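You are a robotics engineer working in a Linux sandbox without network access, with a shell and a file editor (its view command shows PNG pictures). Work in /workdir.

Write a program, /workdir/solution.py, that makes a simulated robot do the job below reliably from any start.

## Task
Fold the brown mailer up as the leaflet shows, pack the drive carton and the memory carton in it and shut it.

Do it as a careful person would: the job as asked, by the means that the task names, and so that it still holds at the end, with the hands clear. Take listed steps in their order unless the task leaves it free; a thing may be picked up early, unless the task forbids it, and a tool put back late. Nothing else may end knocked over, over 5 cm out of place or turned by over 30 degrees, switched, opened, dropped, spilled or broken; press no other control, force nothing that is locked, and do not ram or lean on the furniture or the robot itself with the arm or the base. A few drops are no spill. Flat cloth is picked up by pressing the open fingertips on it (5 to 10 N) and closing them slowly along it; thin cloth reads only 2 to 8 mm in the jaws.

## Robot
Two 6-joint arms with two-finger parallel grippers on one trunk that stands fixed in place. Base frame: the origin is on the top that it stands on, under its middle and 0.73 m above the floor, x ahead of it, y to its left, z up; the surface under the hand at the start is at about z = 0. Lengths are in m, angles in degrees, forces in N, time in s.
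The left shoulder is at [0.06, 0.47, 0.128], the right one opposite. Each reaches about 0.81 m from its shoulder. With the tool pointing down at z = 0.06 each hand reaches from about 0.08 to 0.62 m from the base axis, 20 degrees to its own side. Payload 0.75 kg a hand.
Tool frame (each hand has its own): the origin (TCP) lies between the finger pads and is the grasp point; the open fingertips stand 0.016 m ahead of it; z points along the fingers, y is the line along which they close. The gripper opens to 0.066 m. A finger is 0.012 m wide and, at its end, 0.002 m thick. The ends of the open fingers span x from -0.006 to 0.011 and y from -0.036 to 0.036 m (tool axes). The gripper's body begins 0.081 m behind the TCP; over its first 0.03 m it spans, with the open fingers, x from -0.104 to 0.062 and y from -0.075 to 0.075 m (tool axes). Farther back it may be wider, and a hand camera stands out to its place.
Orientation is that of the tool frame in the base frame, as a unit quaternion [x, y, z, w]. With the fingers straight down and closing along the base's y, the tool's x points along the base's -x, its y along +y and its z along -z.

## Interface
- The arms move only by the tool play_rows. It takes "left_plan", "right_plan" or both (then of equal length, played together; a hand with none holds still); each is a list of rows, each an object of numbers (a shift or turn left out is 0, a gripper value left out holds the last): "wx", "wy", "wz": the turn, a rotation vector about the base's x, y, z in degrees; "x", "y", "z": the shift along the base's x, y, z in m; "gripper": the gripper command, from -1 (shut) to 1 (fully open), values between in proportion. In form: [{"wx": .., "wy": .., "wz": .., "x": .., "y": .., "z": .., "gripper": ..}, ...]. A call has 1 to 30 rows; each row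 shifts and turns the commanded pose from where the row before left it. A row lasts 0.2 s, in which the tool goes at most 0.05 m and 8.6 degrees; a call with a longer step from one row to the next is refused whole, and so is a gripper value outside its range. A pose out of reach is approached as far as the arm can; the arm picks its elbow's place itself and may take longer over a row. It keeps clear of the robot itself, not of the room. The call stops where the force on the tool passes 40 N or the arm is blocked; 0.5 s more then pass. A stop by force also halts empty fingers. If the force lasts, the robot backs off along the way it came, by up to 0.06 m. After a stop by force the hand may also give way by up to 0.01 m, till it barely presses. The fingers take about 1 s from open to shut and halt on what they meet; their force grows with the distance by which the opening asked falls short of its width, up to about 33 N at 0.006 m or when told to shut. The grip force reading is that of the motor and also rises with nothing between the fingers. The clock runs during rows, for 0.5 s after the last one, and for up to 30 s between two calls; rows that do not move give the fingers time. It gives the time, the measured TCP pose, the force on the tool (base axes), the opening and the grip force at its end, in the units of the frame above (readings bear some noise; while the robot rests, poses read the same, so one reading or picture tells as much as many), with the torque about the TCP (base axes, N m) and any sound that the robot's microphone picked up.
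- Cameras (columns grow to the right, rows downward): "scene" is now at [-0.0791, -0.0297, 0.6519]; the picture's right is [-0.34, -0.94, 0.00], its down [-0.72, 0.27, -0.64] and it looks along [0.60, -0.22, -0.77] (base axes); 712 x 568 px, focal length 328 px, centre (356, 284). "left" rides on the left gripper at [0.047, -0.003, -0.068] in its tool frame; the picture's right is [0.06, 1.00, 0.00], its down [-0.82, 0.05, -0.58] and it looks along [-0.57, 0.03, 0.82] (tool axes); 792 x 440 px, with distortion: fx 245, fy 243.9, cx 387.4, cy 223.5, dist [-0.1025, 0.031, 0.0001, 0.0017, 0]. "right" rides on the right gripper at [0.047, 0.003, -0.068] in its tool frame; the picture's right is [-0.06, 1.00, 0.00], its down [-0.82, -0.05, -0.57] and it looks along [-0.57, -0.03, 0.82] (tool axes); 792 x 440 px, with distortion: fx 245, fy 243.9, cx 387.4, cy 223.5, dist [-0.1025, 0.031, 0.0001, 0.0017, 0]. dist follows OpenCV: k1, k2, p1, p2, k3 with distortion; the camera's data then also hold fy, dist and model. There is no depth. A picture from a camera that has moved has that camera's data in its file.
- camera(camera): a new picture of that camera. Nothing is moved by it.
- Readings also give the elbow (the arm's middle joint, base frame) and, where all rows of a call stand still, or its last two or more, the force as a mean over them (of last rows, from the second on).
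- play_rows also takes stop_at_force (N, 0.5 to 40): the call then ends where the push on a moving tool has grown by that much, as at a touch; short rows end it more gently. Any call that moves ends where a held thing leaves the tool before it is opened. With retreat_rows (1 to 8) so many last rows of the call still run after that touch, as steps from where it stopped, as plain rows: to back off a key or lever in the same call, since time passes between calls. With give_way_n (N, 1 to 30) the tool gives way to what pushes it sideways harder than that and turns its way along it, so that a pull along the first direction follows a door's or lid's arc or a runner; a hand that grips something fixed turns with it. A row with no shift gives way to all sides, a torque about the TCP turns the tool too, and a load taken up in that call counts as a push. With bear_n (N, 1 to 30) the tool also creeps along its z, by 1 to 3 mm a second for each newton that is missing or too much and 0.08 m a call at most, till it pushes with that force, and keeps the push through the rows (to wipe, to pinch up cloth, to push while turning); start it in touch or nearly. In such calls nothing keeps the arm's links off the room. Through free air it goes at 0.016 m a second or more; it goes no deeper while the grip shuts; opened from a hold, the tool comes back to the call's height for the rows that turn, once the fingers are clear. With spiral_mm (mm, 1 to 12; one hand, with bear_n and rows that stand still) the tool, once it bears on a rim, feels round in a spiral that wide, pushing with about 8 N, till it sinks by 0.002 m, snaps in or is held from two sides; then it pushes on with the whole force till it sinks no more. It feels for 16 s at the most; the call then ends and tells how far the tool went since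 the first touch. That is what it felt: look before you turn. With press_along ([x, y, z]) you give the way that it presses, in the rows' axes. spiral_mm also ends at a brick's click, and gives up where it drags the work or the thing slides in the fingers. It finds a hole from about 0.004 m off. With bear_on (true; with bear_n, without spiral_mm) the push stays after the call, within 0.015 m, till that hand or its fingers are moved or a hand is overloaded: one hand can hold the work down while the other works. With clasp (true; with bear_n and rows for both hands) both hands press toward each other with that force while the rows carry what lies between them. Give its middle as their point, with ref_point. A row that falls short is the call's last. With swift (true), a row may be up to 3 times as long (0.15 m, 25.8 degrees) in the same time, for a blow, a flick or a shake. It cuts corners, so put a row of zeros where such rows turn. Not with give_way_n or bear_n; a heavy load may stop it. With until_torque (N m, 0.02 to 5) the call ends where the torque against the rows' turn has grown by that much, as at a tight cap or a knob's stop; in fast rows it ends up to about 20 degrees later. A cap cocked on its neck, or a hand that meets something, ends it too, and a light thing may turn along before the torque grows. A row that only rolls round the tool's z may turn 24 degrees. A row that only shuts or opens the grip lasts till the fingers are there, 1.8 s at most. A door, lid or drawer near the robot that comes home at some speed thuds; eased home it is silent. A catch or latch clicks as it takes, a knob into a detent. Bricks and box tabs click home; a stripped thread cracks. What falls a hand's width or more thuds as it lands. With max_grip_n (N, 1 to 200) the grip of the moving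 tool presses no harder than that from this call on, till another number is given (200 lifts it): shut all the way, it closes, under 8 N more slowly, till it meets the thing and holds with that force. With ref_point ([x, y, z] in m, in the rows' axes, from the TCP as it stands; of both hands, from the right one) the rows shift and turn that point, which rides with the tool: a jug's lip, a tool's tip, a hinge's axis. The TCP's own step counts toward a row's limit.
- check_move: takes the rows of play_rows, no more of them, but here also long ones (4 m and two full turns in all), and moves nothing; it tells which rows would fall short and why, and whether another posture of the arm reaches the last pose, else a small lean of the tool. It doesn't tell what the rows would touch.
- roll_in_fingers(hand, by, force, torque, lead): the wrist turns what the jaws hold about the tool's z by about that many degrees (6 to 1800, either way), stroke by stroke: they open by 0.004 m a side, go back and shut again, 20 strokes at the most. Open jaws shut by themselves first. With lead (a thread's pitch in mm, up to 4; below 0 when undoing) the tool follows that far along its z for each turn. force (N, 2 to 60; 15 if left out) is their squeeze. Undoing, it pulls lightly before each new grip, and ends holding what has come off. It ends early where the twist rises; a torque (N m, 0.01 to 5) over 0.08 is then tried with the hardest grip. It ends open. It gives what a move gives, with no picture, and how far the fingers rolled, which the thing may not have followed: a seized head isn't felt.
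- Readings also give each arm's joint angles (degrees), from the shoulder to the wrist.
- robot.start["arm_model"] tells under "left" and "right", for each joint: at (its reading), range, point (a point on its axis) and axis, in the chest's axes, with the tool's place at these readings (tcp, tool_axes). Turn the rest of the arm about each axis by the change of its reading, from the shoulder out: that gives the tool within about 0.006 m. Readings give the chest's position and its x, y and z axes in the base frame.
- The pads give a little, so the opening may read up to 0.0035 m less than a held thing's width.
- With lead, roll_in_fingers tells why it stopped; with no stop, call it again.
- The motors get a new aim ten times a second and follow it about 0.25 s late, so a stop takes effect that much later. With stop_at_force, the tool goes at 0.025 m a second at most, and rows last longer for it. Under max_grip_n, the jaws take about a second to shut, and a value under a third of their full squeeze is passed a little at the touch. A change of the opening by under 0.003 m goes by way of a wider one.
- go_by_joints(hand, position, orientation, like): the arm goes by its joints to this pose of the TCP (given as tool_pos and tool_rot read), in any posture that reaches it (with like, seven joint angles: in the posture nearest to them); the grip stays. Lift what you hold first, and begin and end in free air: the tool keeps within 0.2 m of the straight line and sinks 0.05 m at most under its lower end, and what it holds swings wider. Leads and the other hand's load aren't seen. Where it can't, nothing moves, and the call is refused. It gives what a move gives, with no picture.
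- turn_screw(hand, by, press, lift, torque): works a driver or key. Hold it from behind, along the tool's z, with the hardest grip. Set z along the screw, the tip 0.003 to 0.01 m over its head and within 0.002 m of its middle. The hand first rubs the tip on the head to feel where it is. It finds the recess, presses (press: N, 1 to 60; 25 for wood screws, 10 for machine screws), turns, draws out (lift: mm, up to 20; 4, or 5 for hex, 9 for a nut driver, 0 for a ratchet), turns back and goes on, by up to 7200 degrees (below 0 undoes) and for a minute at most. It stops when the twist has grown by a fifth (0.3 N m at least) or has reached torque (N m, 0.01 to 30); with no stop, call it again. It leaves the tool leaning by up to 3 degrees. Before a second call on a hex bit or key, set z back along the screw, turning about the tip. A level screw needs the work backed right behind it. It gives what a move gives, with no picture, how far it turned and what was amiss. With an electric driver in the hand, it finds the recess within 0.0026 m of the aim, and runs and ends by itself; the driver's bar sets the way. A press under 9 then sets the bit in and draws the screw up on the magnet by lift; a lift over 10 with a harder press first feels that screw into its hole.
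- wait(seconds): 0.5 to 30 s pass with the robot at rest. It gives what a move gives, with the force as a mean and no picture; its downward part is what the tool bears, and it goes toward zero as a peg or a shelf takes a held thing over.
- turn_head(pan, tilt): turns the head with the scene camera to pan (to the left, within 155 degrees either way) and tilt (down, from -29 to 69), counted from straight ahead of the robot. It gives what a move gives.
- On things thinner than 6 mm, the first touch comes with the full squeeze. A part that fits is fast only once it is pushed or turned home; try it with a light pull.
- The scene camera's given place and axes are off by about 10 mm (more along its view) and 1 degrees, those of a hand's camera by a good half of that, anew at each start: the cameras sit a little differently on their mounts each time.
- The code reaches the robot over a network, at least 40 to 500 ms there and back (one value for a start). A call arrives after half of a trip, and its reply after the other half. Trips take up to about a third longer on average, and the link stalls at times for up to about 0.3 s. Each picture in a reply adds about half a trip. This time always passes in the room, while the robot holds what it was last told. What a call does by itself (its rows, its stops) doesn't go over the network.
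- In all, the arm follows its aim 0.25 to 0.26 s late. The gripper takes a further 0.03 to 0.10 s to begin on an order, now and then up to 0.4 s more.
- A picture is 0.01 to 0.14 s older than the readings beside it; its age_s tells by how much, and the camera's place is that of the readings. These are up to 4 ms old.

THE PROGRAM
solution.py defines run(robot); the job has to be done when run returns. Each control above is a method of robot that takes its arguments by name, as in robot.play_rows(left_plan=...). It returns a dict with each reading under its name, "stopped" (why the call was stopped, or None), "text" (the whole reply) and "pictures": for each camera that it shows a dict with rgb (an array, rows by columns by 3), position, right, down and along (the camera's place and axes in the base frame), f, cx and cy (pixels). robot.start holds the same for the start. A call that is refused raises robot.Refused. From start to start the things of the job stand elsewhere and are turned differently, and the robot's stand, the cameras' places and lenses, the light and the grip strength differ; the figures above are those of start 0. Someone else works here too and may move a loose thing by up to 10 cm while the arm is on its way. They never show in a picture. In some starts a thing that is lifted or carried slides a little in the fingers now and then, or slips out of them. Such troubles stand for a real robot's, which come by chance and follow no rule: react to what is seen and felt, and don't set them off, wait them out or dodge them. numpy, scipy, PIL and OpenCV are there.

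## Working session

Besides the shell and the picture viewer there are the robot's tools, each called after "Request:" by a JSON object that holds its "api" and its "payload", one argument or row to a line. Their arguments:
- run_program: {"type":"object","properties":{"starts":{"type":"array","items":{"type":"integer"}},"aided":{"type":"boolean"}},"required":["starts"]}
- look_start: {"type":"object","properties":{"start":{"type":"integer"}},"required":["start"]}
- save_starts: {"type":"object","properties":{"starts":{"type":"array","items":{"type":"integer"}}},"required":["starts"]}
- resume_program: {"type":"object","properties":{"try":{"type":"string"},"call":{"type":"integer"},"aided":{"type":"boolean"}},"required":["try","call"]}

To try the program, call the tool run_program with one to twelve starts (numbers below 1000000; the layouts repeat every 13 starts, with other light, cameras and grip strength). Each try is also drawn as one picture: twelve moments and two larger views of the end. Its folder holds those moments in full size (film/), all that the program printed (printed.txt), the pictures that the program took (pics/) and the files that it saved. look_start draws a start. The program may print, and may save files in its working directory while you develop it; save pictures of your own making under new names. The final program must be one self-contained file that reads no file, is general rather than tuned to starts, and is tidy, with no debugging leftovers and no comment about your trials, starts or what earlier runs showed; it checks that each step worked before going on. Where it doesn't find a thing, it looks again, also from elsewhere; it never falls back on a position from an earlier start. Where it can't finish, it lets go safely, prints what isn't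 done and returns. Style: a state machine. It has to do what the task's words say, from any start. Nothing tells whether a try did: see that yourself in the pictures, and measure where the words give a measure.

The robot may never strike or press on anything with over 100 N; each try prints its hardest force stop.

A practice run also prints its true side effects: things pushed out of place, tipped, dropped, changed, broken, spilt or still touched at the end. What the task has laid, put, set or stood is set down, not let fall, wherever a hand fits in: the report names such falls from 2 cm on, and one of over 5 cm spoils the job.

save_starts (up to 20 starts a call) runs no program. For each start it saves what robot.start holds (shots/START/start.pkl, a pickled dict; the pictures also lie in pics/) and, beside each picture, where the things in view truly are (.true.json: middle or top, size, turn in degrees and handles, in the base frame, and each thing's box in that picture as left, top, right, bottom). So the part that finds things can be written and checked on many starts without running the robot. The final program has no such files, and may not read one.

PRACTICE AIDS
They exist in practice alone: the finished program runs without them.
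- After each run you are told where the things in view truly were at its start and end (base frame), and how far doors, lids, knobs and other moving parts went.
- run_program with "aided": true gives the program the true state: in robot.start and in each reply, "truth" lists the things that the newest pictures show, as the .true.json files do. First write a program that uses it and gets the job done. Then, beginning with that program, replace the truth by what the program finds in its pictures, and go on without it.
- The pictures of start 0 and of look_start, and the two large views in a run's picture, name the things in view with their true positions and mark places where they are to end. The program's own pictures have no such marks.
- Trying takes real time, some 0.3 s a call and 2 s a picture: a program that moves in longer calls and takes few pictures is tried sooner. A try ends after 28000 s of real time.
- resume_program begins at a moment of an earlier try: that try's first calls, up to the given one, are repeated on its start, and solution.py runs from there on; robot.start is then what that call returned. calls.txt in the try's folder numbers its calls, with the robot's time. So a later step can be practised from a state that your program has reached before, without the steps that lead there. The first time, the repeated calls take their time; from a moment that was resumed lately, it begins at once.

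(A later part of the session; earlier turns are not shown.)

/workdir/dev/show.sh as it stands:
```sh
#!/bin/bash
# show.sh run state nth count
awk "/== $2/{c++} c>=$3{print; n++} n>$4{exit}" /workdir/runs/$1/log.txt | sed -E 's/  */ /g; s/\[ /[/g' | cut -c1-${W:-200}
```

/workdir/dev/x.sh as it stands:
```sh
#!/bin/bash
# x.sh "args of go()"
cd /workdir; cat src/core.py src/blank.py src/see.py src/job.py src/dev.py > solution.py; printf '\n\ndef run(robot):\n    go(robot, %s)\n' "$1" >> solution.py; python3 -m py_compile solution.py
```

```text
truly, at the end (base frame, m): brown mailer middle [0.293, 0.04, 0.002], turned 82.0 degrees; drive carton middle [0.236, -0.3, 0.013], turned -154.0 degrees; brown mailer inside top [0.289, 0.04, 0.003], turned 82.0 degrees; memory carton middle [0.28, -0.39, 0.013], turned -154.0 degrees; brown mailer left inner wall middle [0.269, -0.124, 0.076], turned to 1.0 degrees (shut 90.0, open 0.0); brown mailer right lid wing middle [0.182, 0.167, 0.101], turned to 1.3 degrees (shut 90.0, open 0.0); order tray middle [0.258, -0.345, 0.006], turned -154.0 degrees; brown mailer right inner wall middle [0.321, 0.237, 0.004], turned to 1.2 degrees (shut 90.0, open 0.0); brown mailer left wall top middle [0.272, -0.102, 0.05], turned to 1.0 degrees (shut 90.0, open 0.0); brown mailer right back ear middle [0.234, 0.171, 0.026], turned to 1.3 degrees (shut 90.0, open 0.0); brown mailer right wall top middle [0.316, 0.203, 0.002], turned to 1.1 degrees (shut 90.0, open 0.0); brown mailer right front ear middle [0.368, 0.139, 0.039], turned to 56.3 degrees (shut 90.0, open 0.0); brown mailer right outer wall middle [0.311, 0.168, 0.002], turned to 0.4 degrees (shut 90.0, open 0.0); brown mailer left outer wall middle [0.275, -0.079, 0.025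], turned to 47.3 degrees (shut 90.0, open 0.0); brown mailer left front ear middle [0.335, -0.064, 0.041], turned to 87.1 degrees (shut 90.0, open 0.0); brown mailer tuck flap middle [0.121, 0.065, 0.172], turned to 0.6 degrees (shut 90.0, open 0.0)
truly, parts that move: brown mailer front wall turns from 90 (shut) to 0 (open) degrees: 0 at the start, 0 to 89.1 on the way, 51.7 at the end; brown mailer left front ear turns from 90 (shut) to 0 (open) degrees: -0 at the start, -1.4 to 166.9 on the way, 87.1 at the end; brown mailer left outer wall turns from 90 (shut) to 0 (open) degrees: -0 at the start, -0.1 to 90.2 on the way, 47.3 at the end; brown mailer right front ear turns from 90 (shut) to 0 (open) degrees: -0 at the start, -0 to 81.9 on the way, 56.3 at the end; brown mailer left wall top turns from 90 (shut) to 0 (open) degrees: 0 at the start, -21.5 to 4.1 on the way, 1 at the end; brown mailer left inner wall turns from 90 (shut) to 0 (open) degrees: 0 at the start, -11.5 to 2.9 on the way, 1 at the end; brown mailer right outer wall turns from 90 (shut) to 0 (open) degrees: -0 at the start, -7.7 to 2.5 on the way, 0.4 at the end; brown mailer back wall turns from 90 (shut) to 0 (open) degrees: -0 at the start, -0 to 126.2 on the way, 52.6 at the end
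roll_inner: a hand does not get where it should: stopped in row 11 (right hand): the force on the tool passed its limit at 40 N
roll_inner: a hand does not get where it should: stopped in row 5 (right hand): the force on the tool passed its limit at 40 N
roll_inner: a hand does not get where it should: stopped in row 8 (right hand): the force on the tool passed its limit at 40 N
roll_inner: a hand does not get where it should: right hand out of reach, approached as far as the arm can: row 1 (row 1: the arm would meet the other arm; short by 0.009 m and 2.0 degrees)
roll_inner: a hand does not get where it should: right hand out of reach, approached as far as the arm can: row 1 (row 1: the arm would meet the other arm; short by 0.005 m and 0.0 degrees)
Not done: right wall, left wall, drive carton, memory carton, lid wings, tuck flap, lid

start 19: the program ran to its end; ended at 335 s after 156 calls; force stops 2, the hardest at 62 N; side effects: mailer front is still touched; mailer left inner is still touched; picture: runs/092_start19/film.png
truly, at the start (base frame, m): brown mailer middle [0.252, 0.035, 0.002], turned 128.0 degrees; drive carton middle [0.238, -0.41, 0.013], turned 0.0 degrees; brown mailer inside top [0.249, 0.033, 0.003], turned 128.0 degrees; memory carton middle [0.238, -0.31, 0.013], turned 0.0 degrees; brown mailer left outer wall middle [0.333, -0.067, 0.002], turned to -0.0 degrees (shut 90.0, open 0.0); brown mailer left back ear middle [0.258, -0.115, 0.002], turned to 0.0 degrees (shut 90.0, open 0.0); brown mailer left wall top middle [0.355, -0.094, 0.002], turned to 0.0 degrees (shut 90.0, open 0.0); brown mailer back wall middle [0.181, -0.021, 0.002], turned to -0.0 degrees (shut 90.0, open 0.0); brown mailer left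 front ear middle [0.398, -0.004, 0.002], turned to -0.0 degrees (shut 90.0, open 0.0); brown mailer front wall middle [0.323, 0.091, 0.002], turned to 0.0 degrees (shut 90.0, open 0.0); brown mailer left inner wall middle [0.376, -0.121, 0.002], turned to 0.0 degrees (shut 90.0, open 0.0); brown mailer left lid wing middle [0.18, -0.163, 0.002], turned to 0.0 degrees (shut 90.0, open 0.0); brown mailer lid middle [0.112, -0.077, 0.002], turned to -0.0 degrees (shut 90.0, open 0.0); brown mailer right outer wall middle [0.172, 0.137, 0.002], turned to -0.0 degrees (shut 90.0, open 0.0); brown mailer right back ear middle [0.107, 0.074, 0.002], turned to 0.0 degrees (shut 90.0, open 0.0); brown mailer right front ear middle [0.247, 0.185, 0.002], turned to -0.0 degrees (shut 90.0, open 0.0)
truly, at the end (base frame, m): brown mailer middle [0.385, 0.064, 0.084], turned 88.0 degrees; drive carton middle [0.238, -0.41, 0.013], turned 0.0 degrees; brown mailer inside top [0.383, 0.064, 0.08], turned 88.0 degrees; memory carton middle [0.238, -0.31, 0.013], turned 0.0 degrees; brown mailer left wall top middle [0.318, -0.028, 0.093], turned to 80.2 degrees (shut 90.0, open 0.0); brown mailer left outer wall middle [0.349, -0.032, 0.095], turned to 89.7 degrees (shut 90.0, open 0.0); brown mailer left inner wall middle [0.348, -0.026, 0.095], turned to 100.2 degrees (shut 90.0, open 0.0); brown mailer left front ear middle [0.346, -0.024, 0.131], turned to 89.6 degrees (shut 90.0, open 0.0); brown mailer front wall middle [0.35, 0.074, 0.144], turned to 83.4 degrees (shut 90.0, open 0.0); brown mailer right front ear middle [0.354, 0.184, 0.11], turned to 44.6 degrees (shut 90.0, open 0.0); brown mailer left lid wing middle [0.263, -0.049, 0.036], turned to -0.1 degrees (shut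 90.0, open 0.0); brown mailer right outer wall middle [0.388, 0.193, 0.066], turned to 2.4 degrees (shut 90.0, open 0.0); brown mailer back wall middle [0.356, 0.057, 0.024], turned to 91.1 degrees (shut 90.0, open 0.0); brown mailer lid middle [0.268, 0.06, 0.021], turned to 0.3 degrees (shut 90.0, open 0.0); brown mailer right wall top middle [0.388, 0.227, 0.062], turned to 1.2 degrees (shut 90.0, open 0.0); brown mailer right back ear middle [0.362, 0.177, 0.009], turned to 1.0 degrees (shut 90.0, open 0.0)
truly, parts that move: brown mailer left outer wall turns from 90 (shut) to 0 (open) degrees: -0 at the start, -3.2 to 90.5 on the way, 89.7 at the end; brown mailer left back ear turns from 90 (shut) to 0 (open) degrees: 0 at the start, 0 to 149 on the way, 89.5 at the end; brown mailer left wall top turns from 90 (shut) to 0 (open) degrees: 0 at the start, -9.3 to 97 on the way, 80.2 at the end; brown mailer back wall turns from 90 (shut) to 0 (open) degrees: -0 at the start, -0 to 127 on the way, 91.1 at the end; brown mailer left front ear turns from 90 (shut) to 0 (open) degrees: -0 at the start, -0 to 165.1 on the way, 89.6 at the end; brown mailer front wall turns from 90 (shut) to 0 (open) degrees: 0 at the start, 0 to 89.3 on the way, 83.4 at the end; brown mailer left inner wall turns from 90 (shut) to 0 (open) degrees: 0 at the start, -11.8 to 111.9 on the way, 100.2 at the end; brown mailer left lid wing turns from 90 (shut) to 0 (open) degrees: 0 at the start, -4 to 1.3 on the way, -0.1 at the end
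roll_inner: a hand does not get where it should: stopped in row 4 (right hand): the arm was blocked (hand on the other arm); the commanded pose is now the measured one
recover: a hand does not get where it should: stopped in row 3 (right hand): the arm was blocked (hand on the other arm); the commanded pose is now the measured one
recover: a hand does not get where it should: stopped in row 3 (right hand): the arm was blocked (hand on the other arm); the commanded pose is now the measured one
recover: a hand does not get where it should: stopped in row 3 (right hand): the arm was blocked (hand on the other arm); the commanded pose is now the measured one
recover: a hand does not get where it should: stopped in row 3 (right hand): the arm was blocked (hand on the other arm); the commanded pose is now the measured one
give_up: a hand does not get where it should: stopped in row 3 (right hand): the arm was blocked (hand on the other arm); the commanded pose is now the measured one
Not done: right wall, left wall, drive carton, memory carton, lid wings, tuck flap, lid

start 20: the program ran to its end; ended at 520 s after 242 calls; force stops 9, the hardest at 54 N; side effects: none; picture: runs/092_start20/film.png
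truly, at the start (base frame, m): brown mailer middle [0.337, 0.013, 0.002], turned 102.0 degrees; drive carton middle [0.238, -0.361, 0.013], turned -138.0 degrees; brown mailer inside top [0.333, 0.012, 0.003], turned 102.0 degrees; memory carton middle [0.305, -0.435, 0.013], turned -138.0 degrees; order tray middle [0.271, -0.398, 0.006], turned -138.0 degrees; brown mailer left inner wall middle [0.377, -0.182, 0.002], turned to 0.0 degrees (shut 90.0, open 0.0); brown mailer right inner wall middle [0.297, 0.208, 0.002], turned to 0.0 degrees (shut 90.0, open 0.0); brown mailer left wall top middle [0.37, -0.149, 0.002], turned to 0.0 degrees (shut 90.0, open 0.0); brown mailer right wall top middle [0.304, 0.175, 0.002], turned to 0.0 degrees (shut 90.0, open 0.0); brown mailer right front ear middle [0.4, 0.15, 0.002], turned to -0.0 degrees (shut 90.0, open 0.0); brown mailer left back ear middle [0.274, -0.124, 0.002], turned to 0.0 degrees (shut 90.0, open 0.0); brown mailer left outer wall middle [0.363, -0.114, 0.002], turned to -0.0 degrees (shut 90.0, open 0.0); brown mailer right outer wall middle [0.311, 0.14, 0.002], turned to -0.0 degrees (shut 90.0, open 0.0); brown mailer left lid wing middle [0.182, -0.131, 0.002], turned to 0.0 degrees (shut 90.0, open 0.0)
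truly, at the end (base frame, m): brown mailer middle [0.339, 0.094, 0.049], turned 124.0 degrees; drive carton middle [0.238, -0.361, 0.013], turned -138.0 degrees; brown mailer inside top [0.336, 0.092, 0.047], turned 124.0 degrees; memory carton middle [0.305, -0.435, 0.013], turned -138.0 degrees; brown mailer right front ear middle [0.287, 0.201, 0.122], turned to 28.1 degrees (shut 90.0, open 0.0); brown mailer right wall top middle [0.247, 0.231, 0.05], turned to 1.1 degrees (shut 90.0, open 0.0); brown mailer right inner wall middle [0.227, 0.259, 0.051], turned to 1.2 degrees (shut 90.0, open 0.0); brown mailer right outer wall middle [0.267, 0.202, 0.05], turned to 0.8 degrees (shut 90.0, open 0.0); brown mailer front wall middle [0.362, 0.109, 0.126], turned to 52.2 degrees (shut 90.0, open 0.0); brown mailer right back ear middle [0.225, 0.147, 0.025], turned to 62.6 degrees (shut 90.0, open 0.0); order tray middle [0.271, -0.398, 0.006], turned -138.0 degrees; brown mailer left inner wall middle [0.375, -0.075, 0.096], turned to 0.4 degrees (shut 90.0, open 0.0); brown mailer left front ear middle [0.394, 0.016, 0.118], turned to 88.6 degrees (shut 90.0, open 0.0); brown mailer left wall top middle [0.384, -0.046, 0.079], turned to 7.2 degrees (shut 90.0, open 0.0); brown mailer right lid wing middle [0.154, 0.09, 0.022], turned to 59.5 degrees (shut 90.0, open 0.0); brown mailer left lid wing middle [0.27, -0.084, 0.002], turned to 0.3 degrees (shut 90.0, open 0.0)
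truly, parts that move: brown mailer left inner wall turns from 90 (shut) to 0 (open) degrees: 0 at the start, -11.3 to 9.1 on the way, 0.4 at the end; brown mailer right inner wall turns from 90 (shut) to 0 (open) degrees: 0 at the start, 0 to 1.2 on the way, 1.2 at the end; brown mailer left wall top turns from 90 (shut) to 0 (open) degrees: 0 at the start, -10.8 to 31.5 on the way, 7.2 at the end; brown mailer right wall top turns from 90 (shut) to 0 (open) degrees: 0 at the start, 0 to 1.1 on the way, 1.1 at the end; brown mailer right front ear turns from 90 (shut) to 0 (open) degrees: -0 at the start, -0 to 81.2 on the way, 28.1 at the end; brown mailer left back ear turns from 90 (shut) to 0 (open) degrees: 0 at the start, 0 to 145.1 on the way, 73.9 at the end; brown mailer left outer wall turns from 90 (shut) to 0 (open) degrees: -0 at the start, -1.9 to 90.5 on the way, 49.2 at the end; brown mailer right outer wall turns from 90 (shut) to 0 (open) degrees: -0 at the start, -7.3 to 4.4 on the way, 0.8 at the end
roll_inner: a hand does not get where it should: stopped in row 3 (right hand): the force on the tool passed its limit at 54 N
fold_ears: the mailer is not seen
fold_ears: the mailer is not seen
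recover: a hand does not get where it should: stopped in row 9 (right hand): the force on the tool passed its limit at 40 N
recover: the mailer is not seen
recover: the mailer is not seen
Not done: left wall, drive carton, memory carton, lid wings, tuck flap, lid

start 21: the program ran to its end; ended at 595 s after 236 calls; force stops 18, the hardest at 55 N; side effects: none; picture: runs/092_start21/film.png
truly, at the start (base frame, m): brown mailer middle [0.331, 0.002, 0.002], turned 82.0 degrees; drive carton middle [0.315, -0.391, 0.013], turned 81.0 degrees; brown mailer inside top [0.327, 0.003, 0.003], turned 82.0 degrees; memory carton middle [0.216, -0.375, 0.013], turned 81.0 degrees; brown mailer back wall middle [0.241, 0.014, 0.002], turned to -0.0 degrees (shut 90.0, open 0.0); brown mailer front wall middle [0.42, -0.01, 0.002], turned to 0.0 degrees (shut 90.0, open 0.0); brown mailer left back ear middle [0.226, -0.106, 0.002], turned to 0.0 degrees (shut 90.0, open 0.0); brown mailer left outer wall middle [0.313, -0.127, 0.002], turned to -0.0 degrees (shut 90.0, open 0.0); brown mailer right back ear middle [0.259, 0.134, 0.002], turned to 0.0 degrees (shut 90.0, open 0.0); brown mailer right outer wall middle [0.348, 0.131, 0.002], turned to -0.0 degrees (shut 90.0, open 0.0); brown mailer lid middle [0.153, 0.026, 0.002], turned to -0.0 degrees (shut 90.0, open 0.0); brown mailer left wall top middle [0.309, -0.161, 0.002], turned to 0.0 degrees (shut 90.0, open 0.0); brown mailer right wall top middle [0.353, 0.166, 0.002], turned to 0.0 degrees (shut 90.0, open 0.0); brown mailer left front ear middle [0.403, -0.13, 0.002], turned to -0.0 degrees (shut 90.0, open 0.0); brown mailer right front ear middle [0.435, 0.11, 0.002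], turned to -0.0 degrees (shut 90.0, open 0.0); brown mailer left lid wing middle [0.138, -0.083, 0.002], turned to 0.0 degrees (shut 90.0, open 0.0)
truly, at the end (base frame, m): brown mailer middle [0.331, -0.229, 0.085], turned 104.0 degrees; drive carton middle [0.315, -0.391, 0.013], turned 81.0 degrees; brown mailer inside top [0.328, -0.23, 0.082], turned 104.0 degrees; memory carton middle [0.216, -0.375, 0.013], turned 81.0 degrees; brown mailer left front ear middle [0.338, -0.297, 0.173], turned to 88.0 degrees (shut 90.0, open 0.0); brown mailer left wall top middle [0.296, -0.321, 0.152], turned to 46.1 degrees (shut 90.0, open 0.0); brown mailer left inner wall middle [0.293, -0.292, 0.138], turned to 62.4 degrees (shut 90.0, open 0.0); brown mailer left outer wall middle [0.326, -0.32, 0.137], turned to 86.0 degrees (shut 90.0, open 0.0); brown mailer front wall middle [0.333, -0.2, 0.154], turned to 70.9 degrees (shut 90.0, open 0.0); brown mailer left back ear middle [0.302, -0.335, 0.102], turned to 88.0 degrees (shut 90.0, open 0.0); brown mailer left lid wing middle [0.216, -0.37, 0.108], turned to 1.3 degrees (shut 90.0, open 0.0); brown mailer back wall middle [0.276, -0.259, 0.043], turned to 71.0 degrees (shut 90.0, open 0.0); brown mailer lid middle [0.191, -0.271, 0.067], turned to 8.2 degrees (shut 90.0, open 0.0); brown mailer right front ear middle [0.294, -0.121, 0.101], turned to 79.3 degrees (shut 90.0, open 0.0); brown mailer tuck flap middle [0.111, -0.28, 0.094], turned to 1.1 degrees (shut 90.0, open 0.0); brown mailer right back ear middle [0.257, -0.159, 0.03], turned to 79.3 degrees (shut 90.0, open 0.0)
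truly, parts that move: brown mailer back wall turns from 90 (shut) to 0 (open) degrees: -0 at the start, -0.1 to 126 on the way, 71 at the end; brown mailer front wall turns from 90 (shut) to 0 (open) degrees: 0 at the start, 0 to 89.9 on the way, 70.9 at the end; brown mailer left back ear turns from 90 (shut) to 0 (open) degrees: 0 at the start, 0 to 152.8 on the way, 88 at the end; brown mailer left outer wall turns from 90 (shut) to 0 (open) degrees: -0 at the start, -1.8 to 90.4 on the way, 86 at the end; brown mailer right back ear turns from 90 (shut) to 0 (open) degrees: 0 at the start, 0 to 155.8 on the way, 79.3 at the end; brown mailer right outer wall turns from 90 (shut) to 0 (open) degrees: -0 at the start, -5.3 to 83.2 on the way, 43.2 at the end; brown mailer lid turns from 90 (shut) to 0 (open) degrees: -0 at the start, -0.1 to 25.4 on the way, 8.2 at the end; brown mailer left wall top turns from 90 (shut) to 0 (open) degrees: 0 at the start, -6 to 95.5 on the way, 46.1 at the end
roll_inner: a hand does not get where it should: stopped in row 3 (right hand): the force on the tool passed its limit at 54 N
roll_inner: a hand does not get where it should: stopped in row 3 (left hand): the force on the tool passed its limit at 46 N
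roll_inner: a hand does not get where it should: stopped in row 3 (left hand): the force on the tool passed its limit at 47 N
roll_inner: a hand does not get where it should: stopped in row 8 (right hand): the force on the tool passed its limit at 40 N
roll_inner: a hand does not get where it should: stopped in row 5 (right hand): the force on the tool passed its limit at 40 N
Not done: left wall, drive carton, memory carton, lid wings, tuck flap, lid

start 22: the program ran to its end; ended at 574 s after 244 calls; force stops 10, the hardest at 47 N; side effects: mailer left side is still touched; mailer left inner is still touched; picture: runs/092_start22/film.png
truly, at the start (base frame, m): brown mailer middle [0.237, 0.065, 0.002], turned 115.0 degrees; drive carton middle [0.278, -0.294, 0.013], turned 156.0 degrees; brown mailer inside top [0.233, 0.064, 0.003], turned 115.0 degrees; memory carton middle [0.237, -0.386, 0.013], turned 156.0 degrees; brown mailer left outer wall middle [0.291, -0.053, 0.002], turned to -0.0 degrees (shut 90.0, open 0.0); brown mailer left wall top middle [0.305, -0.085, 0.002], turned to 0.0 degrees (shut 90.0, open 0.0); brown mailer left front ear middle [0.368, -0.008, 0.002], turned to -0.0 degrees (shut 90.0, open 0.0); brown mailer left inner wall middle [0.32, -0.116, 0.002], turned to 0.0 degrees (shut 90.0, open 0.0); brown mailer left back ear middle [0.206, -0.082, 0.002], turned to 0.0 degrees (shut 90.0, open 0.0); brown mailer front wall middle [0.319, 0.103, 0.002], turned to 0.0 degrees (shut 90.0, open 0.0); brown mailer back wall middle [0.154, 0.028, 0.002], turned to -0.0 degrees (shut 90.0, open 0.0); order tray middle [0.257, -0.34, 0.006], turned 156.0 degrees; brown mailer left lid wing middle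 [0.119, -0.11, 0.002], turned to 0.0 degrees (shut 90.0, open 0.0); brown mailer lid middle [0.073, -0.01, 0.002], turned to -0.0 degrees (shut 90.0, open 0.0); brown mailer right outer wall middle [0.182, 0.183, 0.002], turned to -0.0 degrees (shut 90.0, open 0.0); brown mailer right front ear middle [0.267, 0.213, 0.002], turned to -0.0 degrees (shut 90.0, open 0.0)
truly, at the end (base frame, m): brown mailer middle [0.309, 0.007, 0.089], turned 89.0 degrees; drive carton middle [0.278, -0.294, 0.013], turned 156.0 degrees; brown mailer inside top [0.306, 0.005, 0.092], turned 89.0 degrees; memory carton middle [0.237, -0.386, 0.013], turned 156.0 degrees; brown mailer left outer wall middle [0.324, -0.093, 0.068], turned to 89.7 degrees (shut 90.0, open 0.0); brown mailer left inner wall middle [0.325, -0.088, 0.072], turned to 98.3 degrees (shut 90.0, open 0.0); brown mailer left wall top middle [0.342, -0.103, 0.093], turned to 82.0 degrees (shut 90.0, open 0.0); brown mailer left front ear middle [0.355, -0.082, 0.053], turned to 89.5 degrees (shut 90.0, open 0.0); brown mailer back wall middle [0.277, -0.019, 0.141], turned to 90.7 degrees (shut 90.0, open 0.0); brown mailer left lid wing middle [0.324, -0.152, 0.158], turned to 0.0 degrees (shut 90.0, open 0.0); brown mailer front wall middle [0.378, 0.009, 0.081], turned to 83.7 degrees (shut 90.0, open 0.0); brown mailer right inner wall middle [0.329, 0.159, 0.194], turned to -2.6 degrees (shut 90.0, open 0.0); brown mailer right wall top middle [0.314, 0.151, 0.165], turned to 54.7 degrees (shut 90.0, open 0.0); brown mailer lid middle [0.326, -0.053, 0.207], turned to -0.3 degrees (shut 90.0, open 0.0); brown mailer right outer wall middle [0.312, 0.123, 0.147], turned to 0.5 degrees (shut 90.0, open 0.0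); brown mailer right back ear middle [0.282, 0.091, 0.192], turned to 9.7 degrees (shut 90.0, open 0.0)
truly, parts that move: brown mailer left outer wall turns from 90 (shut) to 0 (open) degrees: -0 at the start, -4.9 to 90.4 on the way, 89.7 at the end; brown mailer left wall top turns from 90 (shut) to 0 (open) degrees: 0 at the start, -8 to 89 on the way, 82 at the end; brown mailer left front ear turns from 90 (shut) to 0 (open) degrees: -0 at the start, -5.4 to 164.5 on the way, 89.5 at the end; brown mailer left inner wall turns from 90 (shut) to 0 (open) degrees: 0 at the start, -7.6 to 110.8 on the way, 98.3 at the end; brown mailer left back ear turns from 90 (shut) to 0 (open) degrees: 0 at the start, 0 to 146.6 on the way, 89.5 at the end; brown mailer front wall turns from 90 (shut) to 0 (open) degrees: 0 at the start, 0 to 89.3 on the way, 83.7 at the end; brown mailer back wall turns from 90 (shut) to 0 (open) degrees: -0 at the start, -1.5 to 128.4 on the way, 90.7 at the end; brown mailer left lid wing turns from 90 (shut) to 0 (open) degrees: 0 at the start, -2.3 to 1.4 on the way, 0 at the end
raise_front: the front wall does not stay up
grip_front: the front wall is not gripped
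roll_inner: a hand does not get where it should: stopped in row 3 (right hand): the arm was blocked; the commanded pose is now the measured one
fold_ears: the mailer is not seen
fold_ears: a hand does not get where it should: stopped in row 7 (left hand): the force on the tool passed its limit at 40 N
recover: the mailer is not seen
recover: the mailer is not seen
recover: the mailer is not seen
give_up: a hand does not get where it should: stopped in row 4 (right hand): the force on the tool passed its limit at 40 N
Not done: left wall, drive carton, memory carton, lid wings, tuck flap, lid

start 23: the program ran to its end; ended at 1078 s after 517 calls; force stops 31, the hardest at 53 N; side effects: none; picture: runs/092_start23/film.png
truly, at the start (base frame, m): brown mailer middle [0.331, 0.054, 0.002], turned 88.0 degrees; drive carton middle [0.14, -0.302, 0.013], turned -94.0 degrees; brown mailer inside top [0.327, 0.054, 0.003], turned 88.0 degrees; memory carton middle [0.24, -0.309, 0.013], turned -94.0 degrees; brown mailer front wall middle [0.422, 0.05, 0.002], turned to -0.0 degrees (shut 90.0, open 0.0); brown mailer left outer wall middle [0.326, -0.076, 0.002], turned to -0.0 degrees (shut 90.0, open 0.0); brown mailer left front ear middle [0.415, -0.071, 0.002], turned to -0.0 degrees (shut 90.0, open 0.0); brown mailer back wall middle [0.241, 0.058, 0.002], turned to -0.0 degrees (shut 90.0, open 0.0); brown mailer left wall top middle [0.324, -0.111, 0.002], turned to 0.0 degrees (shut 90.0, open 0.0); brown mailer left back ear middle [0.237, -0.063, 0.002], turned to 0.0 degrees (shut 90.0, open 0.0); brown mailer right outer wall middle [0.337, 0.184, 0.002], turned to -0.0 degrees (shut 90.0, open 0.0); brown mailer right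 front ear middle [0.426, 0.171, 0.002], turned to -0.0 degrees (shut 90.0, open 0.0); brown mailer left inner wall middle [0.323, -0.145, 0.002], turned to 0.0 degrees (shut 90.0, open 0.0); brown mailer right back ear middle [0.248, 0.179, 0.002], turned to 0.0 degrees (shut 90.0, open 0.0); brown mailer right wall top middle [0.339, 0.219, 0.002], turned to 0.0 degrees (shut 90.0, open 0.0); brown mailer lid middle [0.152, 0.062, 0.002], turned to -0.0 degrees (shut 90.0, open 0.0)
truly, at the end (base frame, m): brown mailer middle [0.23, 0.014, 0.002], turned 81.0 degrees; order tray middle [0.19, -0.306, 0.006], turned -94.0 degrees; brown mailer right wall top middle [0.245, 0.108, 0.065], turned to 79.1 degrees (shut 90.0, open 0.0); brown mailer right outer wall middle [0.246, 0.111, 0.033], turned to 89.6 degrees (shut 90.0, open 0.0); brown mailer right front ear middle [0.281, 0.102, 0.035], turned to 89.8 degrees (shut 90.0, open 0.0); brown mailer right inner wall middle [0.245, 0.104, 0.035], turned to 100.1 degrees (shut 90.0, open 0.0); brown mailer left wall top middle [0.214, -0.08, 0.065], turned to 77.7 degrees (shut 90.0, open 0.0); brown mailer left front ear middle [0.25, -0.085, 0.035], turned to 89.8 degrees (shut 90.0, open 0.0); brown mailer left outer wall middle [0.213, -0.083, 0.033], turned to 89.7 degrees (shut 90.0, open 0.0); brown mailer left inner wall middle [0.215, -0.076, 0.035], turned to 101.5 degrees (shut 90.0, open 0.0); brown mailer lid middle [0.226, 0.015, 0.062], turned to 94.6 degrees (shut 90.0, open 0.0); brown mailer tuck flap middle [0.284, 0.005, 0.032], turned to 84.4 degrees (shut 90.0, open 0.0); brown mailer front wall middle [0.292, 0.004, 0.033], turned to 83.1 degrees (shut 90.0, open 0.0); brown mailer back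 wall middle [0.17, 0.024, 0.033], turned to 87.7 degrees (shut 90.0, open 0.0)
truly, parts that move: brown mailer front wall turns from 90 (shut) to 0 (open) degrees: -0 at the start, -0 to 89.4 on the way, 83.1 at the end; brown mailer left outer wall turns from 90 (shut) to 0 (open) degrees: -0 at the start, -1.7 to 90.4 on the way, 89.7 at the end; brown mailer left front ear turns from 90 (shut) to 0 (open) degrees: -0 at the start, -0 to 165.5 on the way, 89.8 at the end; brown mailer back wall turns from 90 (shut) to 0 (open) degrees: -0 at the start, -0.1 to 128.2 on the way, 87.7 at the end; brown mailer left wall top turns from 90 (shut) to 0 (open) degrees: 0 at the start, -7.4 to 98 on the way, 77.7 at the end; brown mailer left back ear turns from 90 (shut) to 0 (open) degrees: 0 at the start, 0 to 150.5 on the way, 89.5 at the end; brown mailer right outer wall turns from 90 (shut) to 0 (open) degrees: -0 at the start, -8.5 to 90.5 on the way, 89.6 at the end; brown mailer right front ear turns from 90 (shut) to 0 (open) degrees: -0 at the start, -0 to 157.8 on the way, 89.8 at the end
roll_inner: a hand does not get where it should: stopped in row 3 (right hand): the force on the tool passed its limit at 45 N
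roll_inner: a hand does not get where it should: stopped in row 3 (left hand): the force on the tool passed its limit at 40 N
roll_inner: a hand does not get where it should: stopped in row 3 (left hand): the force on the tool passed its limit at 53 N
roll_inner: a hand does not get where it should: stopped in row 3 (left hand): the force on the tool passed its limit at 40 N
press_lid: the lid does not stay shut
grip_flap: a hand does not get where it should: stopped in row 4 (left hand): the force on the tool passed its limit at 40 N
grip_flap: a hand does not get where it should: stopped in row 4 (left hand): the force on the tool passed its limit at 40 N
grip_flap: a hand does not get where it should: stopped in row 4 (left hand): the force on the tool passed its limit at 40 N
grip_flap: a hand does not get where it should: stopped in row 4 (left hand): the force on the tool passed its limit at 40 N
grip_flap: a hand does not get where it should: stopped in row 4 (left hand): the force on the tool passed its limit at 40 N
Not done: lid

start 25: the program ran to its end; ended at 707 s after 299 calls; force stops 7, the hardest at 55 N; side effects: none; picture: runs/092_start25/film.png
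truly, at the start (base frame, m): brown mailer middle [0.215, 0.014, 0.002], turned 103.0 degrees; drive carton middle [0.262, -0.32, 0.013], turned 93.0 degrees; brown mailer inside top [0.211, 0.013, 0.003], turned 103.0 degrees; memory carton middle [0.162, -0.324, 0.013], turned 93.0 degrees; order tray middle [0.212, -0.322, 0.006], turned 93.0 degrees; brown mailer left inner wall middle [0.261, -0.179, 0.002], turned to 0.0 degrees (shut 90.0, open 0.0); brown mailer left wall top middle [0.253, -0.146, 0.002], turned to 0.0 degrees (shut 90.0, open 0.0); brown mailer left outer wall middle [0.245, -0.112, 0.002], turned to -0.0 degrees (shut 90.0, open 0.0); brown mailer left back ear middle [0.156, -0.124, 0.002], turned to 0.0 degrees (shut 90.0, open 0.0); brown mailer left front ear middle [0.33, -0.083, 0.002], turned to -0.0 degrees (shut 90.0, open 0.0); brown mailer left lid wing middle [0.065, -0.134, 0.002], turned to 0.0 degrees (shut 90.0, open 0.0); brown mailer right front ear middle [0.274, 0.153, 0.002], turned to -0.0 degrees (shut 90.0, open 0.0); brown mailer right inner wall middle [0.17, 0.208, 0.002], turned to 0.0 degrees (shut 90.0, open 0.0)
truly, at the end (base frame, m): brown mailer middle [0.28, -0.074, 0.044], turned 121.0 degrees; drive carton middle [0.262, -0.32, 0.013], turned 93.0 degrees; brown mailer inside top [0.277, -0.076, 0.042], turned 121.0 degrees; memory carton middle [0.162, -0.324, 0.013], turned 93.0 degrees; brown mailer left inner wall middle [0.316, -0.241, 0.098], turned to -0.4 degrees (shut 90.0, open 0.0); brown mailer left wall top middle [0.324, -0.214, 0.078], turned to 8.2 degrees (shut 90.0, open 0.0); brown mailer left front ear middle [0.34, -0.151, 0.112], turned to 85.8 degrees (shut 90.0, open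 0.0); brown mailer left outer wall middle [0.328, -0.185, 0.06], turned to 48.1 degrees (shut 90.0, open 0.0); brown mailer left back ear middle [0.275, -0.195, 0.031], turned to 76.4 degrees (shut 90.0, open 0.0); brown mailer left lid wing middle [0.2, -0.252, 0.019], turned to 1.4 degrees (shut 90.0, open 0.0); order tray middle [0.212, -0.322, 0.006], turned 93.0 degrees; brown mailer front wall middle [0.312, -0.055, 0.117], turned to 52.6 degrees (shut 90.0, open 0.0); brown mailer right front ear middle [0.238, 0.037, 0.114], turned to 35.4 degrees (shut 90.0, open 0.0); brown mailer lid middle [0.143, -0.157, 0.018], turned to -0.8 degrees (shut 90.0, open 0.0); brown mailer right inner wall middle [0.175, 0.096, 0.046], turned to 1.1 degrees (shut 90.0, open 0.0); brown mailer back wall middle [0.218, -0.111, 0.006], turned to 54.0 degrees (shut 90.0, open 0.0)
truly, parts that move: brown mailer left inner wall turns from 90 (shut) to 0 (open) degrees: 0 at the start, -10.3 to 10.1 on the way, -0.4 at the end; brown mailer left wall top turns from 90 (shut) to 0 (open) degrees: 0 at the start, -10.5 to 27.2 on the way, 8.2 at the end; brown mailer left outer wall turns from 90 (shut) to 0 (open) degrees: -0 at the start, -2.2 to 90.8 on the way, 48.1 at the end; brown mailer left back ear turns from 90 (shut) to 0 (open) degrees: 0 at the start, 0 to 149.7 on the way, 76.4 at the end; brown mailer left front ear turns from 90 (shut) to 0 (open) degrees: -0 at the start, -5.8 to 166.5 on the way, 85.8 at the end; brown mailer left lid wing turns from 90 (shut) to 0 (open) degrees: 0 at the start, -1.8 to 1.4 on the way, 1.4 at the end; brown mailer right front ear turns from 90 (shut) to 0 (open) degrees: -0 at the start, -0 to 82.7 on the way, 35.4 at the end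; brown mailer right inner wall turns from 90 (shut) to 0 (open) degrees: 0 at the start, -0.1 to 1.1 on the way, 1.1 at the end
grip_front: the front wall is not gripped
grip_front: the front wall is not gripped
grip_front: the mailer has been moved
roll_inner: a hand does not get where it should: stopped in row 3 (right hand): the force on the tool passed its limit at 47 N
fold_ears: the ears on the left do not stay folded
fold_ears: the mailer is not seen
recover: a hand does not get where it should: stopped in row 9 (right hand): the force on the tool passed its limit at 40 N
recover: the mailer is not seen
recover: the mailer is not seen
Not done: left wall, drive carton, memory carton, lid wings, tuck flap, lid

start 29: the program ran to its end; ended at 515 s after 218 calls; force stops 16, the hardest at 58 N; side effects: mailer left side is still touched; mailer left inner is still touched; mailer front is still touched; picture: runs/092_start29/film.png
truly, at the start (base frame, m): brown mailer middle [0.349, 0.031, 0.002], turned 109.0 degrees; drive carton middle [0.272, -0.437, 0.013], turned 27.0 degrees; brown mailer inside top [0.345, 0.029, 0.003], turned 109.0 degrees; memory carton middle [0.228, -0.347, 0.013], turned 27.0 degrees; brown mailer back wall middle [0.263, 0.002, 0.002], turned to -0.0 degrees (shut 90.0, open 0.0); brown mailer left back ear middle [0.303, -0.113, 0.002], turned to 0.0 degrees (shut 90.0, open 0.0); brown mailer lid middle [0.179, -0.027, 0.002], turned to -0.0 degrees (shut 90.0, open 0.0); brown mailer right back ear middle [0.226, 0.117, 0.002], turned to 0.0 degrees (shut 90.0, open 0.0); brown mailer left outer wall middle [0.39, -0.092, 0.002], turned to -0.0 degrees (shut 90.0, open 0.0); order tray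 middle [0.25, -0.392, 0.006], turned 27.0 degrees; brown mailer right outer wall middle [0.307, 0.154, 0.002], turned to -0.0 degrees (shut 90.0, open 0.0); brown mailer front wall middle [0.434, 0.06, 0.002], turned to 0.0 degrees (shut 90.0, open 0.0); brown mailer left lid wing middle [0.213, -0.131, 0.002], turned to 0.0 degrees (shut 90.0, open 0.0); brown mailer right lid wing middle [0.143, 0.078, 0.002], turned to 0.0 degrees (shut 90.0, open 0.0); brown mailer left wall top middle [0.402, -0.126, 0.002], turned to 0.0 degrees (shut 90.0, open 0.0); brown mailer right wall top middle [0.296, 0.187, 0.002], turned to 0.0 degrees (shut 90.0, open 0.0)
truly, at the end (base frame, m): brown mailer middle [0.348, 0.006, 0.068], turned 92.0 degrees; drive carton middle [0.272, -0.437, 0.013], turned 27.0 degrees; brown mailer inside top [0.346, 0.006, 0.064], turned 92.0 degrees; memory carton middle [0.228, -0.347, 0.013], turned 27.0 degrees; brown mailer left outer wall middle [0.32, -0.093, 0.074], turned to 89.8 degrees (shut 90.0, open 0.0); brown mailer left inner wall middle [0.318, -0.087, 0.074], turned to 102.6 degrees (shut 90.0, open 0.0); brown mailer left back ear middle [0.322, -0.092, 0.042], turned to 89.5 degrees (shut 90.0, open 0.0); brown mailer left front ear middle [0.319, -0.088, 0.111], turned to 89.9 degrees (shut 90.0, open 0.0); brown mailer left wall top middle [0.288, -0.091, 0.074], turned to 77.7 degrees (shut 90.0, open 0.0); brown mailer back wall middle [0.316, 0.002, 0.01], turned to 90.8 degrees (shut 90.0, open 0.0); brown mailer front wall middle [0.317, 0.009, 0.131], turned to 82.8 degrees (shut 90.0, open 0.0); brown mailer left lid wing middle [0.231, -0.112, 0.019], turned to -0.5 degrees (shut 90.0, open 0.0); brown mailer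 right inner wall middle [0.27, 0.173, 0.059], turned to 1.5 degrees (shut 90.0, open 0.0); brown mailer right wall top middle [0.295, 0.15, 0.06], turned to 1.4 degrees (shut 90.0, open 0.0); brown mailer lid middle [0.227, -0.002, 0.013], turned to 0.4 degrees (shut 90.0, open 0.0); brown mailer right front ear middle [0.311, 0.105, 0.1], turned to 82.1 degrees (shut 90.0, open 0.0)
truly, parts that move: brown mailer back wall turns from 90 (shut) to 0 (open) degrees: -0 at the start, -0 to 127.3 on the way, 90.8 at the end; brown mailer left back ear turns from 90 (shut) to 0 (open) degrees: 0 at the start, 0 to 151.9 on the way, 89.5 at the end; brown mailer lid turns from 90 (shut) to 0 (open) degrees: -0 at the start, -0.1 to 8.7 on the way, 0.4 at the end; brown mailer right back ear turns from 90 (shut) to 0 (open) degrees: 0 at the start, 0 to 157.7 on the way, 87 at the end; brown mailer left outer wall turns from 90 (shut) to 0 (open) degrees: -0 at the start, -0.2 to 90.4 on the way, 89.8 at the end; brown mailer right outer wall turns from 90 (shut) to 0 (open) degrees: -0 at the start, -9.2 to 87.2 on the way, 44.4 at the end; brown mailer front wall turns from 90 (shut) to 0 (open) degrees: 0 at the start, 0 to 90 on the way, 82.8 at the end; brown mailer left lid wing turns from 90 (shut) to 0 (open) degrees: 0 at the start, -3.9 to 1.2 on the way, -0.5 at the end
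roll_inner: a hand does not get where it should: stopped in row 3 (right hand): the arm was blocked; the commanded pose is now the measured one
roll_inner: a hand does not get where it should: stopped in row 3 (left hand): the force on the tool passed its limit at 40 N
roll_inner: a hand does not get where it should: stopped in row 3 (left hand): the force on the tool passed its limit at 50 N
roll_inner: a hand does not get where it should: stopped in row 3 (left hand): the force on the tool passed its limit at 48 N
roll_inner: a hand does not get where it should: stopped in row 3 (left hand): the force on the tool passed its limit at 40 N
give_up: a hand does not get where it should: stopped in row 4 (left hand): the arm was blocked (upper arm on something outside); the commanded pose is now the measured one
Not done: left wall, drive carton, memory carton, lid wings, tuck flap, lid
```

```bash
cd /workdir; for s in 15 20 25 23; do echo "### $s"; W=230 dev/show.sh 092_start$s roll_inner 1 9; done; dev/x.sh ""; python3 dev/dry.py v | grep -E "raise_side|roll_inner" | cut -c1-200
```

```text
### 15
112 == roll_inner clock 255
114 !! roll_inner+6 stopped in row 2 (right hand): the force on the tool passed its limit at 47 N [] [-0.5 0. 1.2] [-1.2 1.4 3.7]
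115 !! roll_inner+6 stopped in row 2 (right hand): the force on the tool passed its limit at 56 N [] [-0.1 0.1 2.4] [2.4 5.4 3.5]
116 !! roll_inner+6 stopped in row 3 (right hand): the force on the tool passed its limit at 46 N [] [0. 3.3 -0.9] [1.2 -1.9 1.2]
116 mv roll_inner+6 R[36 -184 45] e[0 0 0] F[1 -2 -1] o55.1
PRINT roll_inner: a hand does not get where it should: stopped in row 3 (right hand): the force on the tool passed its limit at 46 N
116 == recover clock 268
117 mv withdraw+7 R[73 -225 105] e[-23 -1 0] F[-9 3 1] o52.3
118 mv withdraw+8 R[112 -332 134] e[0 4 4] F[-9 -6 8] o52.3
119 look recover+14 fit 1.10 (443 48 y-4.7 t94 l2 r0) err [-2 1 -1] [1 2 -1] F=66/69 B=92/92 Lid=4/3 r.be=88/87 r.S=42/52
### 20
129 == roll_inner clock 274
131 !! roll_inner+6 stopped in row 2 (right hand): the force on the tool passed its limit at 52 N [] [1.1 1.1 -0.1] [-0.3 1.6 5.8]
132 !! roll_inner+6 stopped in row 2 (right hand): the force on the tool passed its limit at 52 N [] [0.5 -0.2 0.8] [-0.8 -0.6 3.3]
133 !! roll_inner+6 stopped in row 3 (right hand): the force on the tool passed its limit at 54 N [] [-0.5 0.5 2.3] [-2. 1.7 0.6]
133 mv roll_inner+6 R[38 -181 49] e[0 0 0] F[0 2 2] o52.8
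PRINT roll_inner: a hand does not get where it should: stopped in row 3 (right hand): the force on the tool passed its limit at 54 N
133 == recover clock 286
134 mv withdraw+7 R[72 -224 108] e[-25 -1 -1] F[-9 3 -1] o52.6
135 mv withdraw+8 R[112 -330 139] e[1 5 1] F[-8 -5 7] o52.6
136 look recover+14 fit 1.07 (447 50 y-4.9 t94 l0 r-0) err [-4 1 -2] [1 2 -1] F=67/69 B=92/92 Lid=3/3 r.be=88/87
### 25
174 == roll_inner clock 413
176 !! roll_inner+6 stopped in row 2 (right hand): the force on the tool passed its limit at 55 N [] [1.5 0.6 1.7] [0.4 1.4 0.7]
177 !! roll_inner+6 stopped in row 2 (right hand): the force on the tool passed its limit at 47 N [] [-0.2 -0.3 2. ] [-2.7 0.2 -0.4]
178 !! roll_inner+6 stopped in row 3 (right hand): the force on the tool passed its limit at 47 N [] [0.1 0.9 2. ] [1.2 1.3 2.5]
178 mv roll_inner+6 R[34 -181 48] e[0 0 0] F[3 1 -1] o54.2
PRINT roll_inner: a hand does not get where it should: stopped in row 3 (right hand): the force on the tool passed its limit at 47 N
178 == recover clock 426
179 mv withdraw+7 R[71 -222 108] e[-28 -1 0] F[-8 4 2] o53.6
180 mv withdraw+8 R[116 -327 135] e[0 8 8] F[-8 -5 8] o53.6
181 look recover+14 fit 1.09 (441 41 y-6.6 t94 l1 r0) err [-4 -1 1] [1 3 -2] F=66/68 B=92/94 Lid=4/3 r.be=88/87 r.S=41/52
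### 23
118 == roll_inner clock 270
120 !! roll_inner+6 stopped in row 2 (right hand): the force on the tool passed its limit at 52 N [] [0.5 1.6 1.6] [-0.9 -1.9 -0.5]
121 !! roll_inner+6 stopped in row 2 (right hand): the force on the tool passed its limit at 48 N [] [1.7 -0.6 0.6] [0.1 0.2 1.6]
122 !! roll_inner+6 stopped in row 3 (right hand): the force on the tool passed its limit at 45 N [] [1.2 1.2 1.8] [-0.3 -1.9 0.4]
122 mv roll_inner+6 R[32 -187 46] e[0 0 0] F[0 -2 0] o55.0
PRINT roll_inner: a hand does not get where it should: stopped in row 3 (right hand): the force on the tool passed its limit at 45 N
122 == recover clock 283
123 mv withdraw+7 R[68 -227 110] e[-24 1 2] F[-8 0 0] o51.8
124 mv withdraw+8 R[108 -338 132] e[1 -3 -2] F[-9 -5 7] o51.8
125 look recover+14 fit 1.07 (446 43 y-6.1 t95 l2 r0) err [-3 1 0] [1 1 -1] F=66/68 B=92/93 Lid=4/3 r.be=88/87 r.S=40/52
61 == raise_side clock 0
62 mv raise_side+9 R[  35 -200  -25] e[0 0 0] F[-1  0  0] o0.0 [ 31  24  86  32  72 -98]
63 mv raise_side+11 R[  37 -107   86] e[0 0 0] F[-1  0  0] o0.0 [ 47  13 103  45  53 -86]
64 mv raise_side+13 R[  35 -175   70] e[0 0 0] F[-1  0  0] o0.0 [ 40   6 110  40  53 -85]
64 == roll_inner clock 0
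65 mv roll_inner+6 R[  -2 -192   42] e[0 0 0] F[-1  0  0] o49.2 [  58    4  142 -149   28  161]
66 mv roll_inner+10 R[  -2 -121   74] e[0 0 0] F[-1  0  0] o49.6 [  69   12  137 -148   40  162]
67 mv roll_inner+12 L[43 45 36] e[0 0 0] r[0 0 0] F[15  0  3] o0.0 [  75   19  133 -124   69   70]
68 mv roll_inner+13 R[ -5 -77  59] e[0 0 0] F[-1  0  0] o50.8 [  78   23  121 -114   47  145]
69 mv roll_inner+15 R[-12 -82  30] e[0 0 0] F[-1  0  0] o36.3 [ 78  27 110 -93  51 131]
70 mv roll_inner+17 R[-18 -89  12] e[0 0 0] F[-1  0  0] o23.0 [ 77  33  98 -77  61 124]
71 WARN roll_inner+18 gap 16 L.d405/R.rail row 7/8
71 mv roll_inner+18 R[-18 -95  32] e[0 0 0] F[-1  0  0] o10.5/0 [ 80  32 101 -77  62 126]
90 == raise_side clock 0
91 mv raise_side+9 L[ 35 200 -25] e[0 0 0] F[16  0  1] o0.0 [  26   13  102   32   68 -102]
92 mv raise_side+11 L[ 37 107  86] e[0 0 0] F[16  0  1] o0.0 [ 44   3 118  48  48 -91]
93 mv raise_side+13 L[ 35 175  70] e[0 0 0] F[16  0  1] o0.0 [ 36  -4 125  42  51 -89]
93 == roll_inner clock 0
94 mv roll_inner+6 L[ -4 192  42] e[0 0 0] F[16  0  1] o49.2 [  59   -3  154 -147   33  162]
95 mv roll_inner+10 L[ -4 121  68] e[0 0 0] F[16  0  1] o49.6 [  70    8  148 -146   47  165]
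96 mv roll_inner+12 R[-15 -95  17] e[0 0 0] r[0 0 0] F[5 0 0] o0.0 [ 78  25 112 -76  61 130]
97 mv roll_inner+12 R[-21 -95  14] e[0 0 0] r[0 0 0] F[13  0  0] o0.0 [ 78  26 112 -77  60 131]
98 mv roll_inner+13 L[-5 77 59] e[0 0 0] F[16  0  0] o50.8 [  81   17  132 -113   52  149]
99 mv roll_inner+15 L[-12  82  30] e[0 0 0] F[16  0  0] o36.3 [ 79  21 122 -94  54 138]
100 mv roll_inner+17 L[-18  89  12] e[0 0 0] F[16  0  0] o23.0 [ 78  27 111 -78  62 132]
101 mv roll_inner+18 L[-18  95  32] e[0 0 0] F[16  0  0] o10.5/0 [ 81  26 113 -77  63 134]
```

```bash
cd /workdir; sed -n 111,119p runs/092_start15/calls.txt | cut -c1-330; ls runs/092_start15/film runs/092_start15/pics | head -70 | tr '\n' ' '; cat dev/rp.py
```

```text
111 254.9 s play_rows
112 255.1 s camera
113 263.9 s play_rows
114 265.1 s play_rows
115 266.4 s play_rows
116 267.7 s play_rows
117 270.3 s play_rows
118 273.3 s play_rows
119 273.5 s camera
runs/092_start15/film: 00_0s.png 01_31s.png 02_87s.png 03_113s.png 04_147s.png 05_192s.png 06_245s.png 07_298s.png 08_327s.png 09_362s.png 10_389s.png 11_416s.png  runs/092_start15/pics: 000_left.json 000_left.png 000_right.json 000_right.png 000_scene.json 000_scene.png 006_scene.json 006_scene.png 009_left.json 009_left.png 010_right.json 010_right.png 013_left.json 013_left.png 014_right.json 014_right.png 017_left.json 017_left.png 018_right.json 018_right.png 020_left.json 020_left.png 021_right.json 021_right.png 024_left.json 024_left.png 025_right.json 025_right.png 028_left.json 028_left.png 029_right.json 029_right.png 031_scene.json 031_scene.png 036_scene.json 036_scene.png 040_scene.json 040_scene.png 043_scene.json 043_scene.png 047_scene.json 047_scene.png 053_scene.json 053_scene.png 059_scene.json 059_scene.png 060_left.json 060_left.png 063_scene.json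 063_scene.png 079_scene.json 079_scene.png 082_scene.json 082_scene.png 088_scene.json """wrist margins along roll_inner's first stroke"""
import sys,pickle,numpy as np
exec(''.join(open('/workdir/src/%s.py'%n).read() for n in ('core','blank','see','job')))
np.set_printoptions(precision=0,suppress=True,linewidth=200)
st=pickle.load(open('/workdir/shots/8/start.pkl','rb'))
def test(way):
  for side,boxes in ((-1,[(410,60,3),(435,25,-1),(425,48,1),(395,65,6),(435,60,8)]),(1,[(399,0,0),(415,15,3),(385,-10,-3)])):
    out=[]
    for x,y,yaw in boxes:
        j=Job.__new__(Job); j.side=side; j.shape=dict(x=x,y=y,yaw=yaw,tilt=80 if side<0 else 86); a=Arm(HAND[side],st)
        P=[j.over(side,(35,175,70),-100,55)]+[j.over(side,p,h,d) for p,h,d in way]+[j.span((212,26),(172,58),dip=30)[0],j.span((174,39),(135,72),dip=27)[0],j.span((139,55),(102,91))[0]]
        q=a.solve(P[0],np.radians([40,3,115,38,53,-86] if side<0 else [40,3,115,38,53,-86])); Q=[]
        for A,B in zip(P,P[1:]):
            for s in np.linspace(0,1,15): q=a.solve(between(A,B,s,TIP),q); Q.append(np.degrees(q))
        Q=np.array(Q); out.append('p%.0f e%.0f %.0f/%.0f'%(abs(Q[:,4]).min(),Q[:,2].max(),abs(Q[:,3]).max(),abs(Q[:,5]).max()))
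    print(side,out)
for way in eval(sys.argv[1]): print(way); test(way)
```

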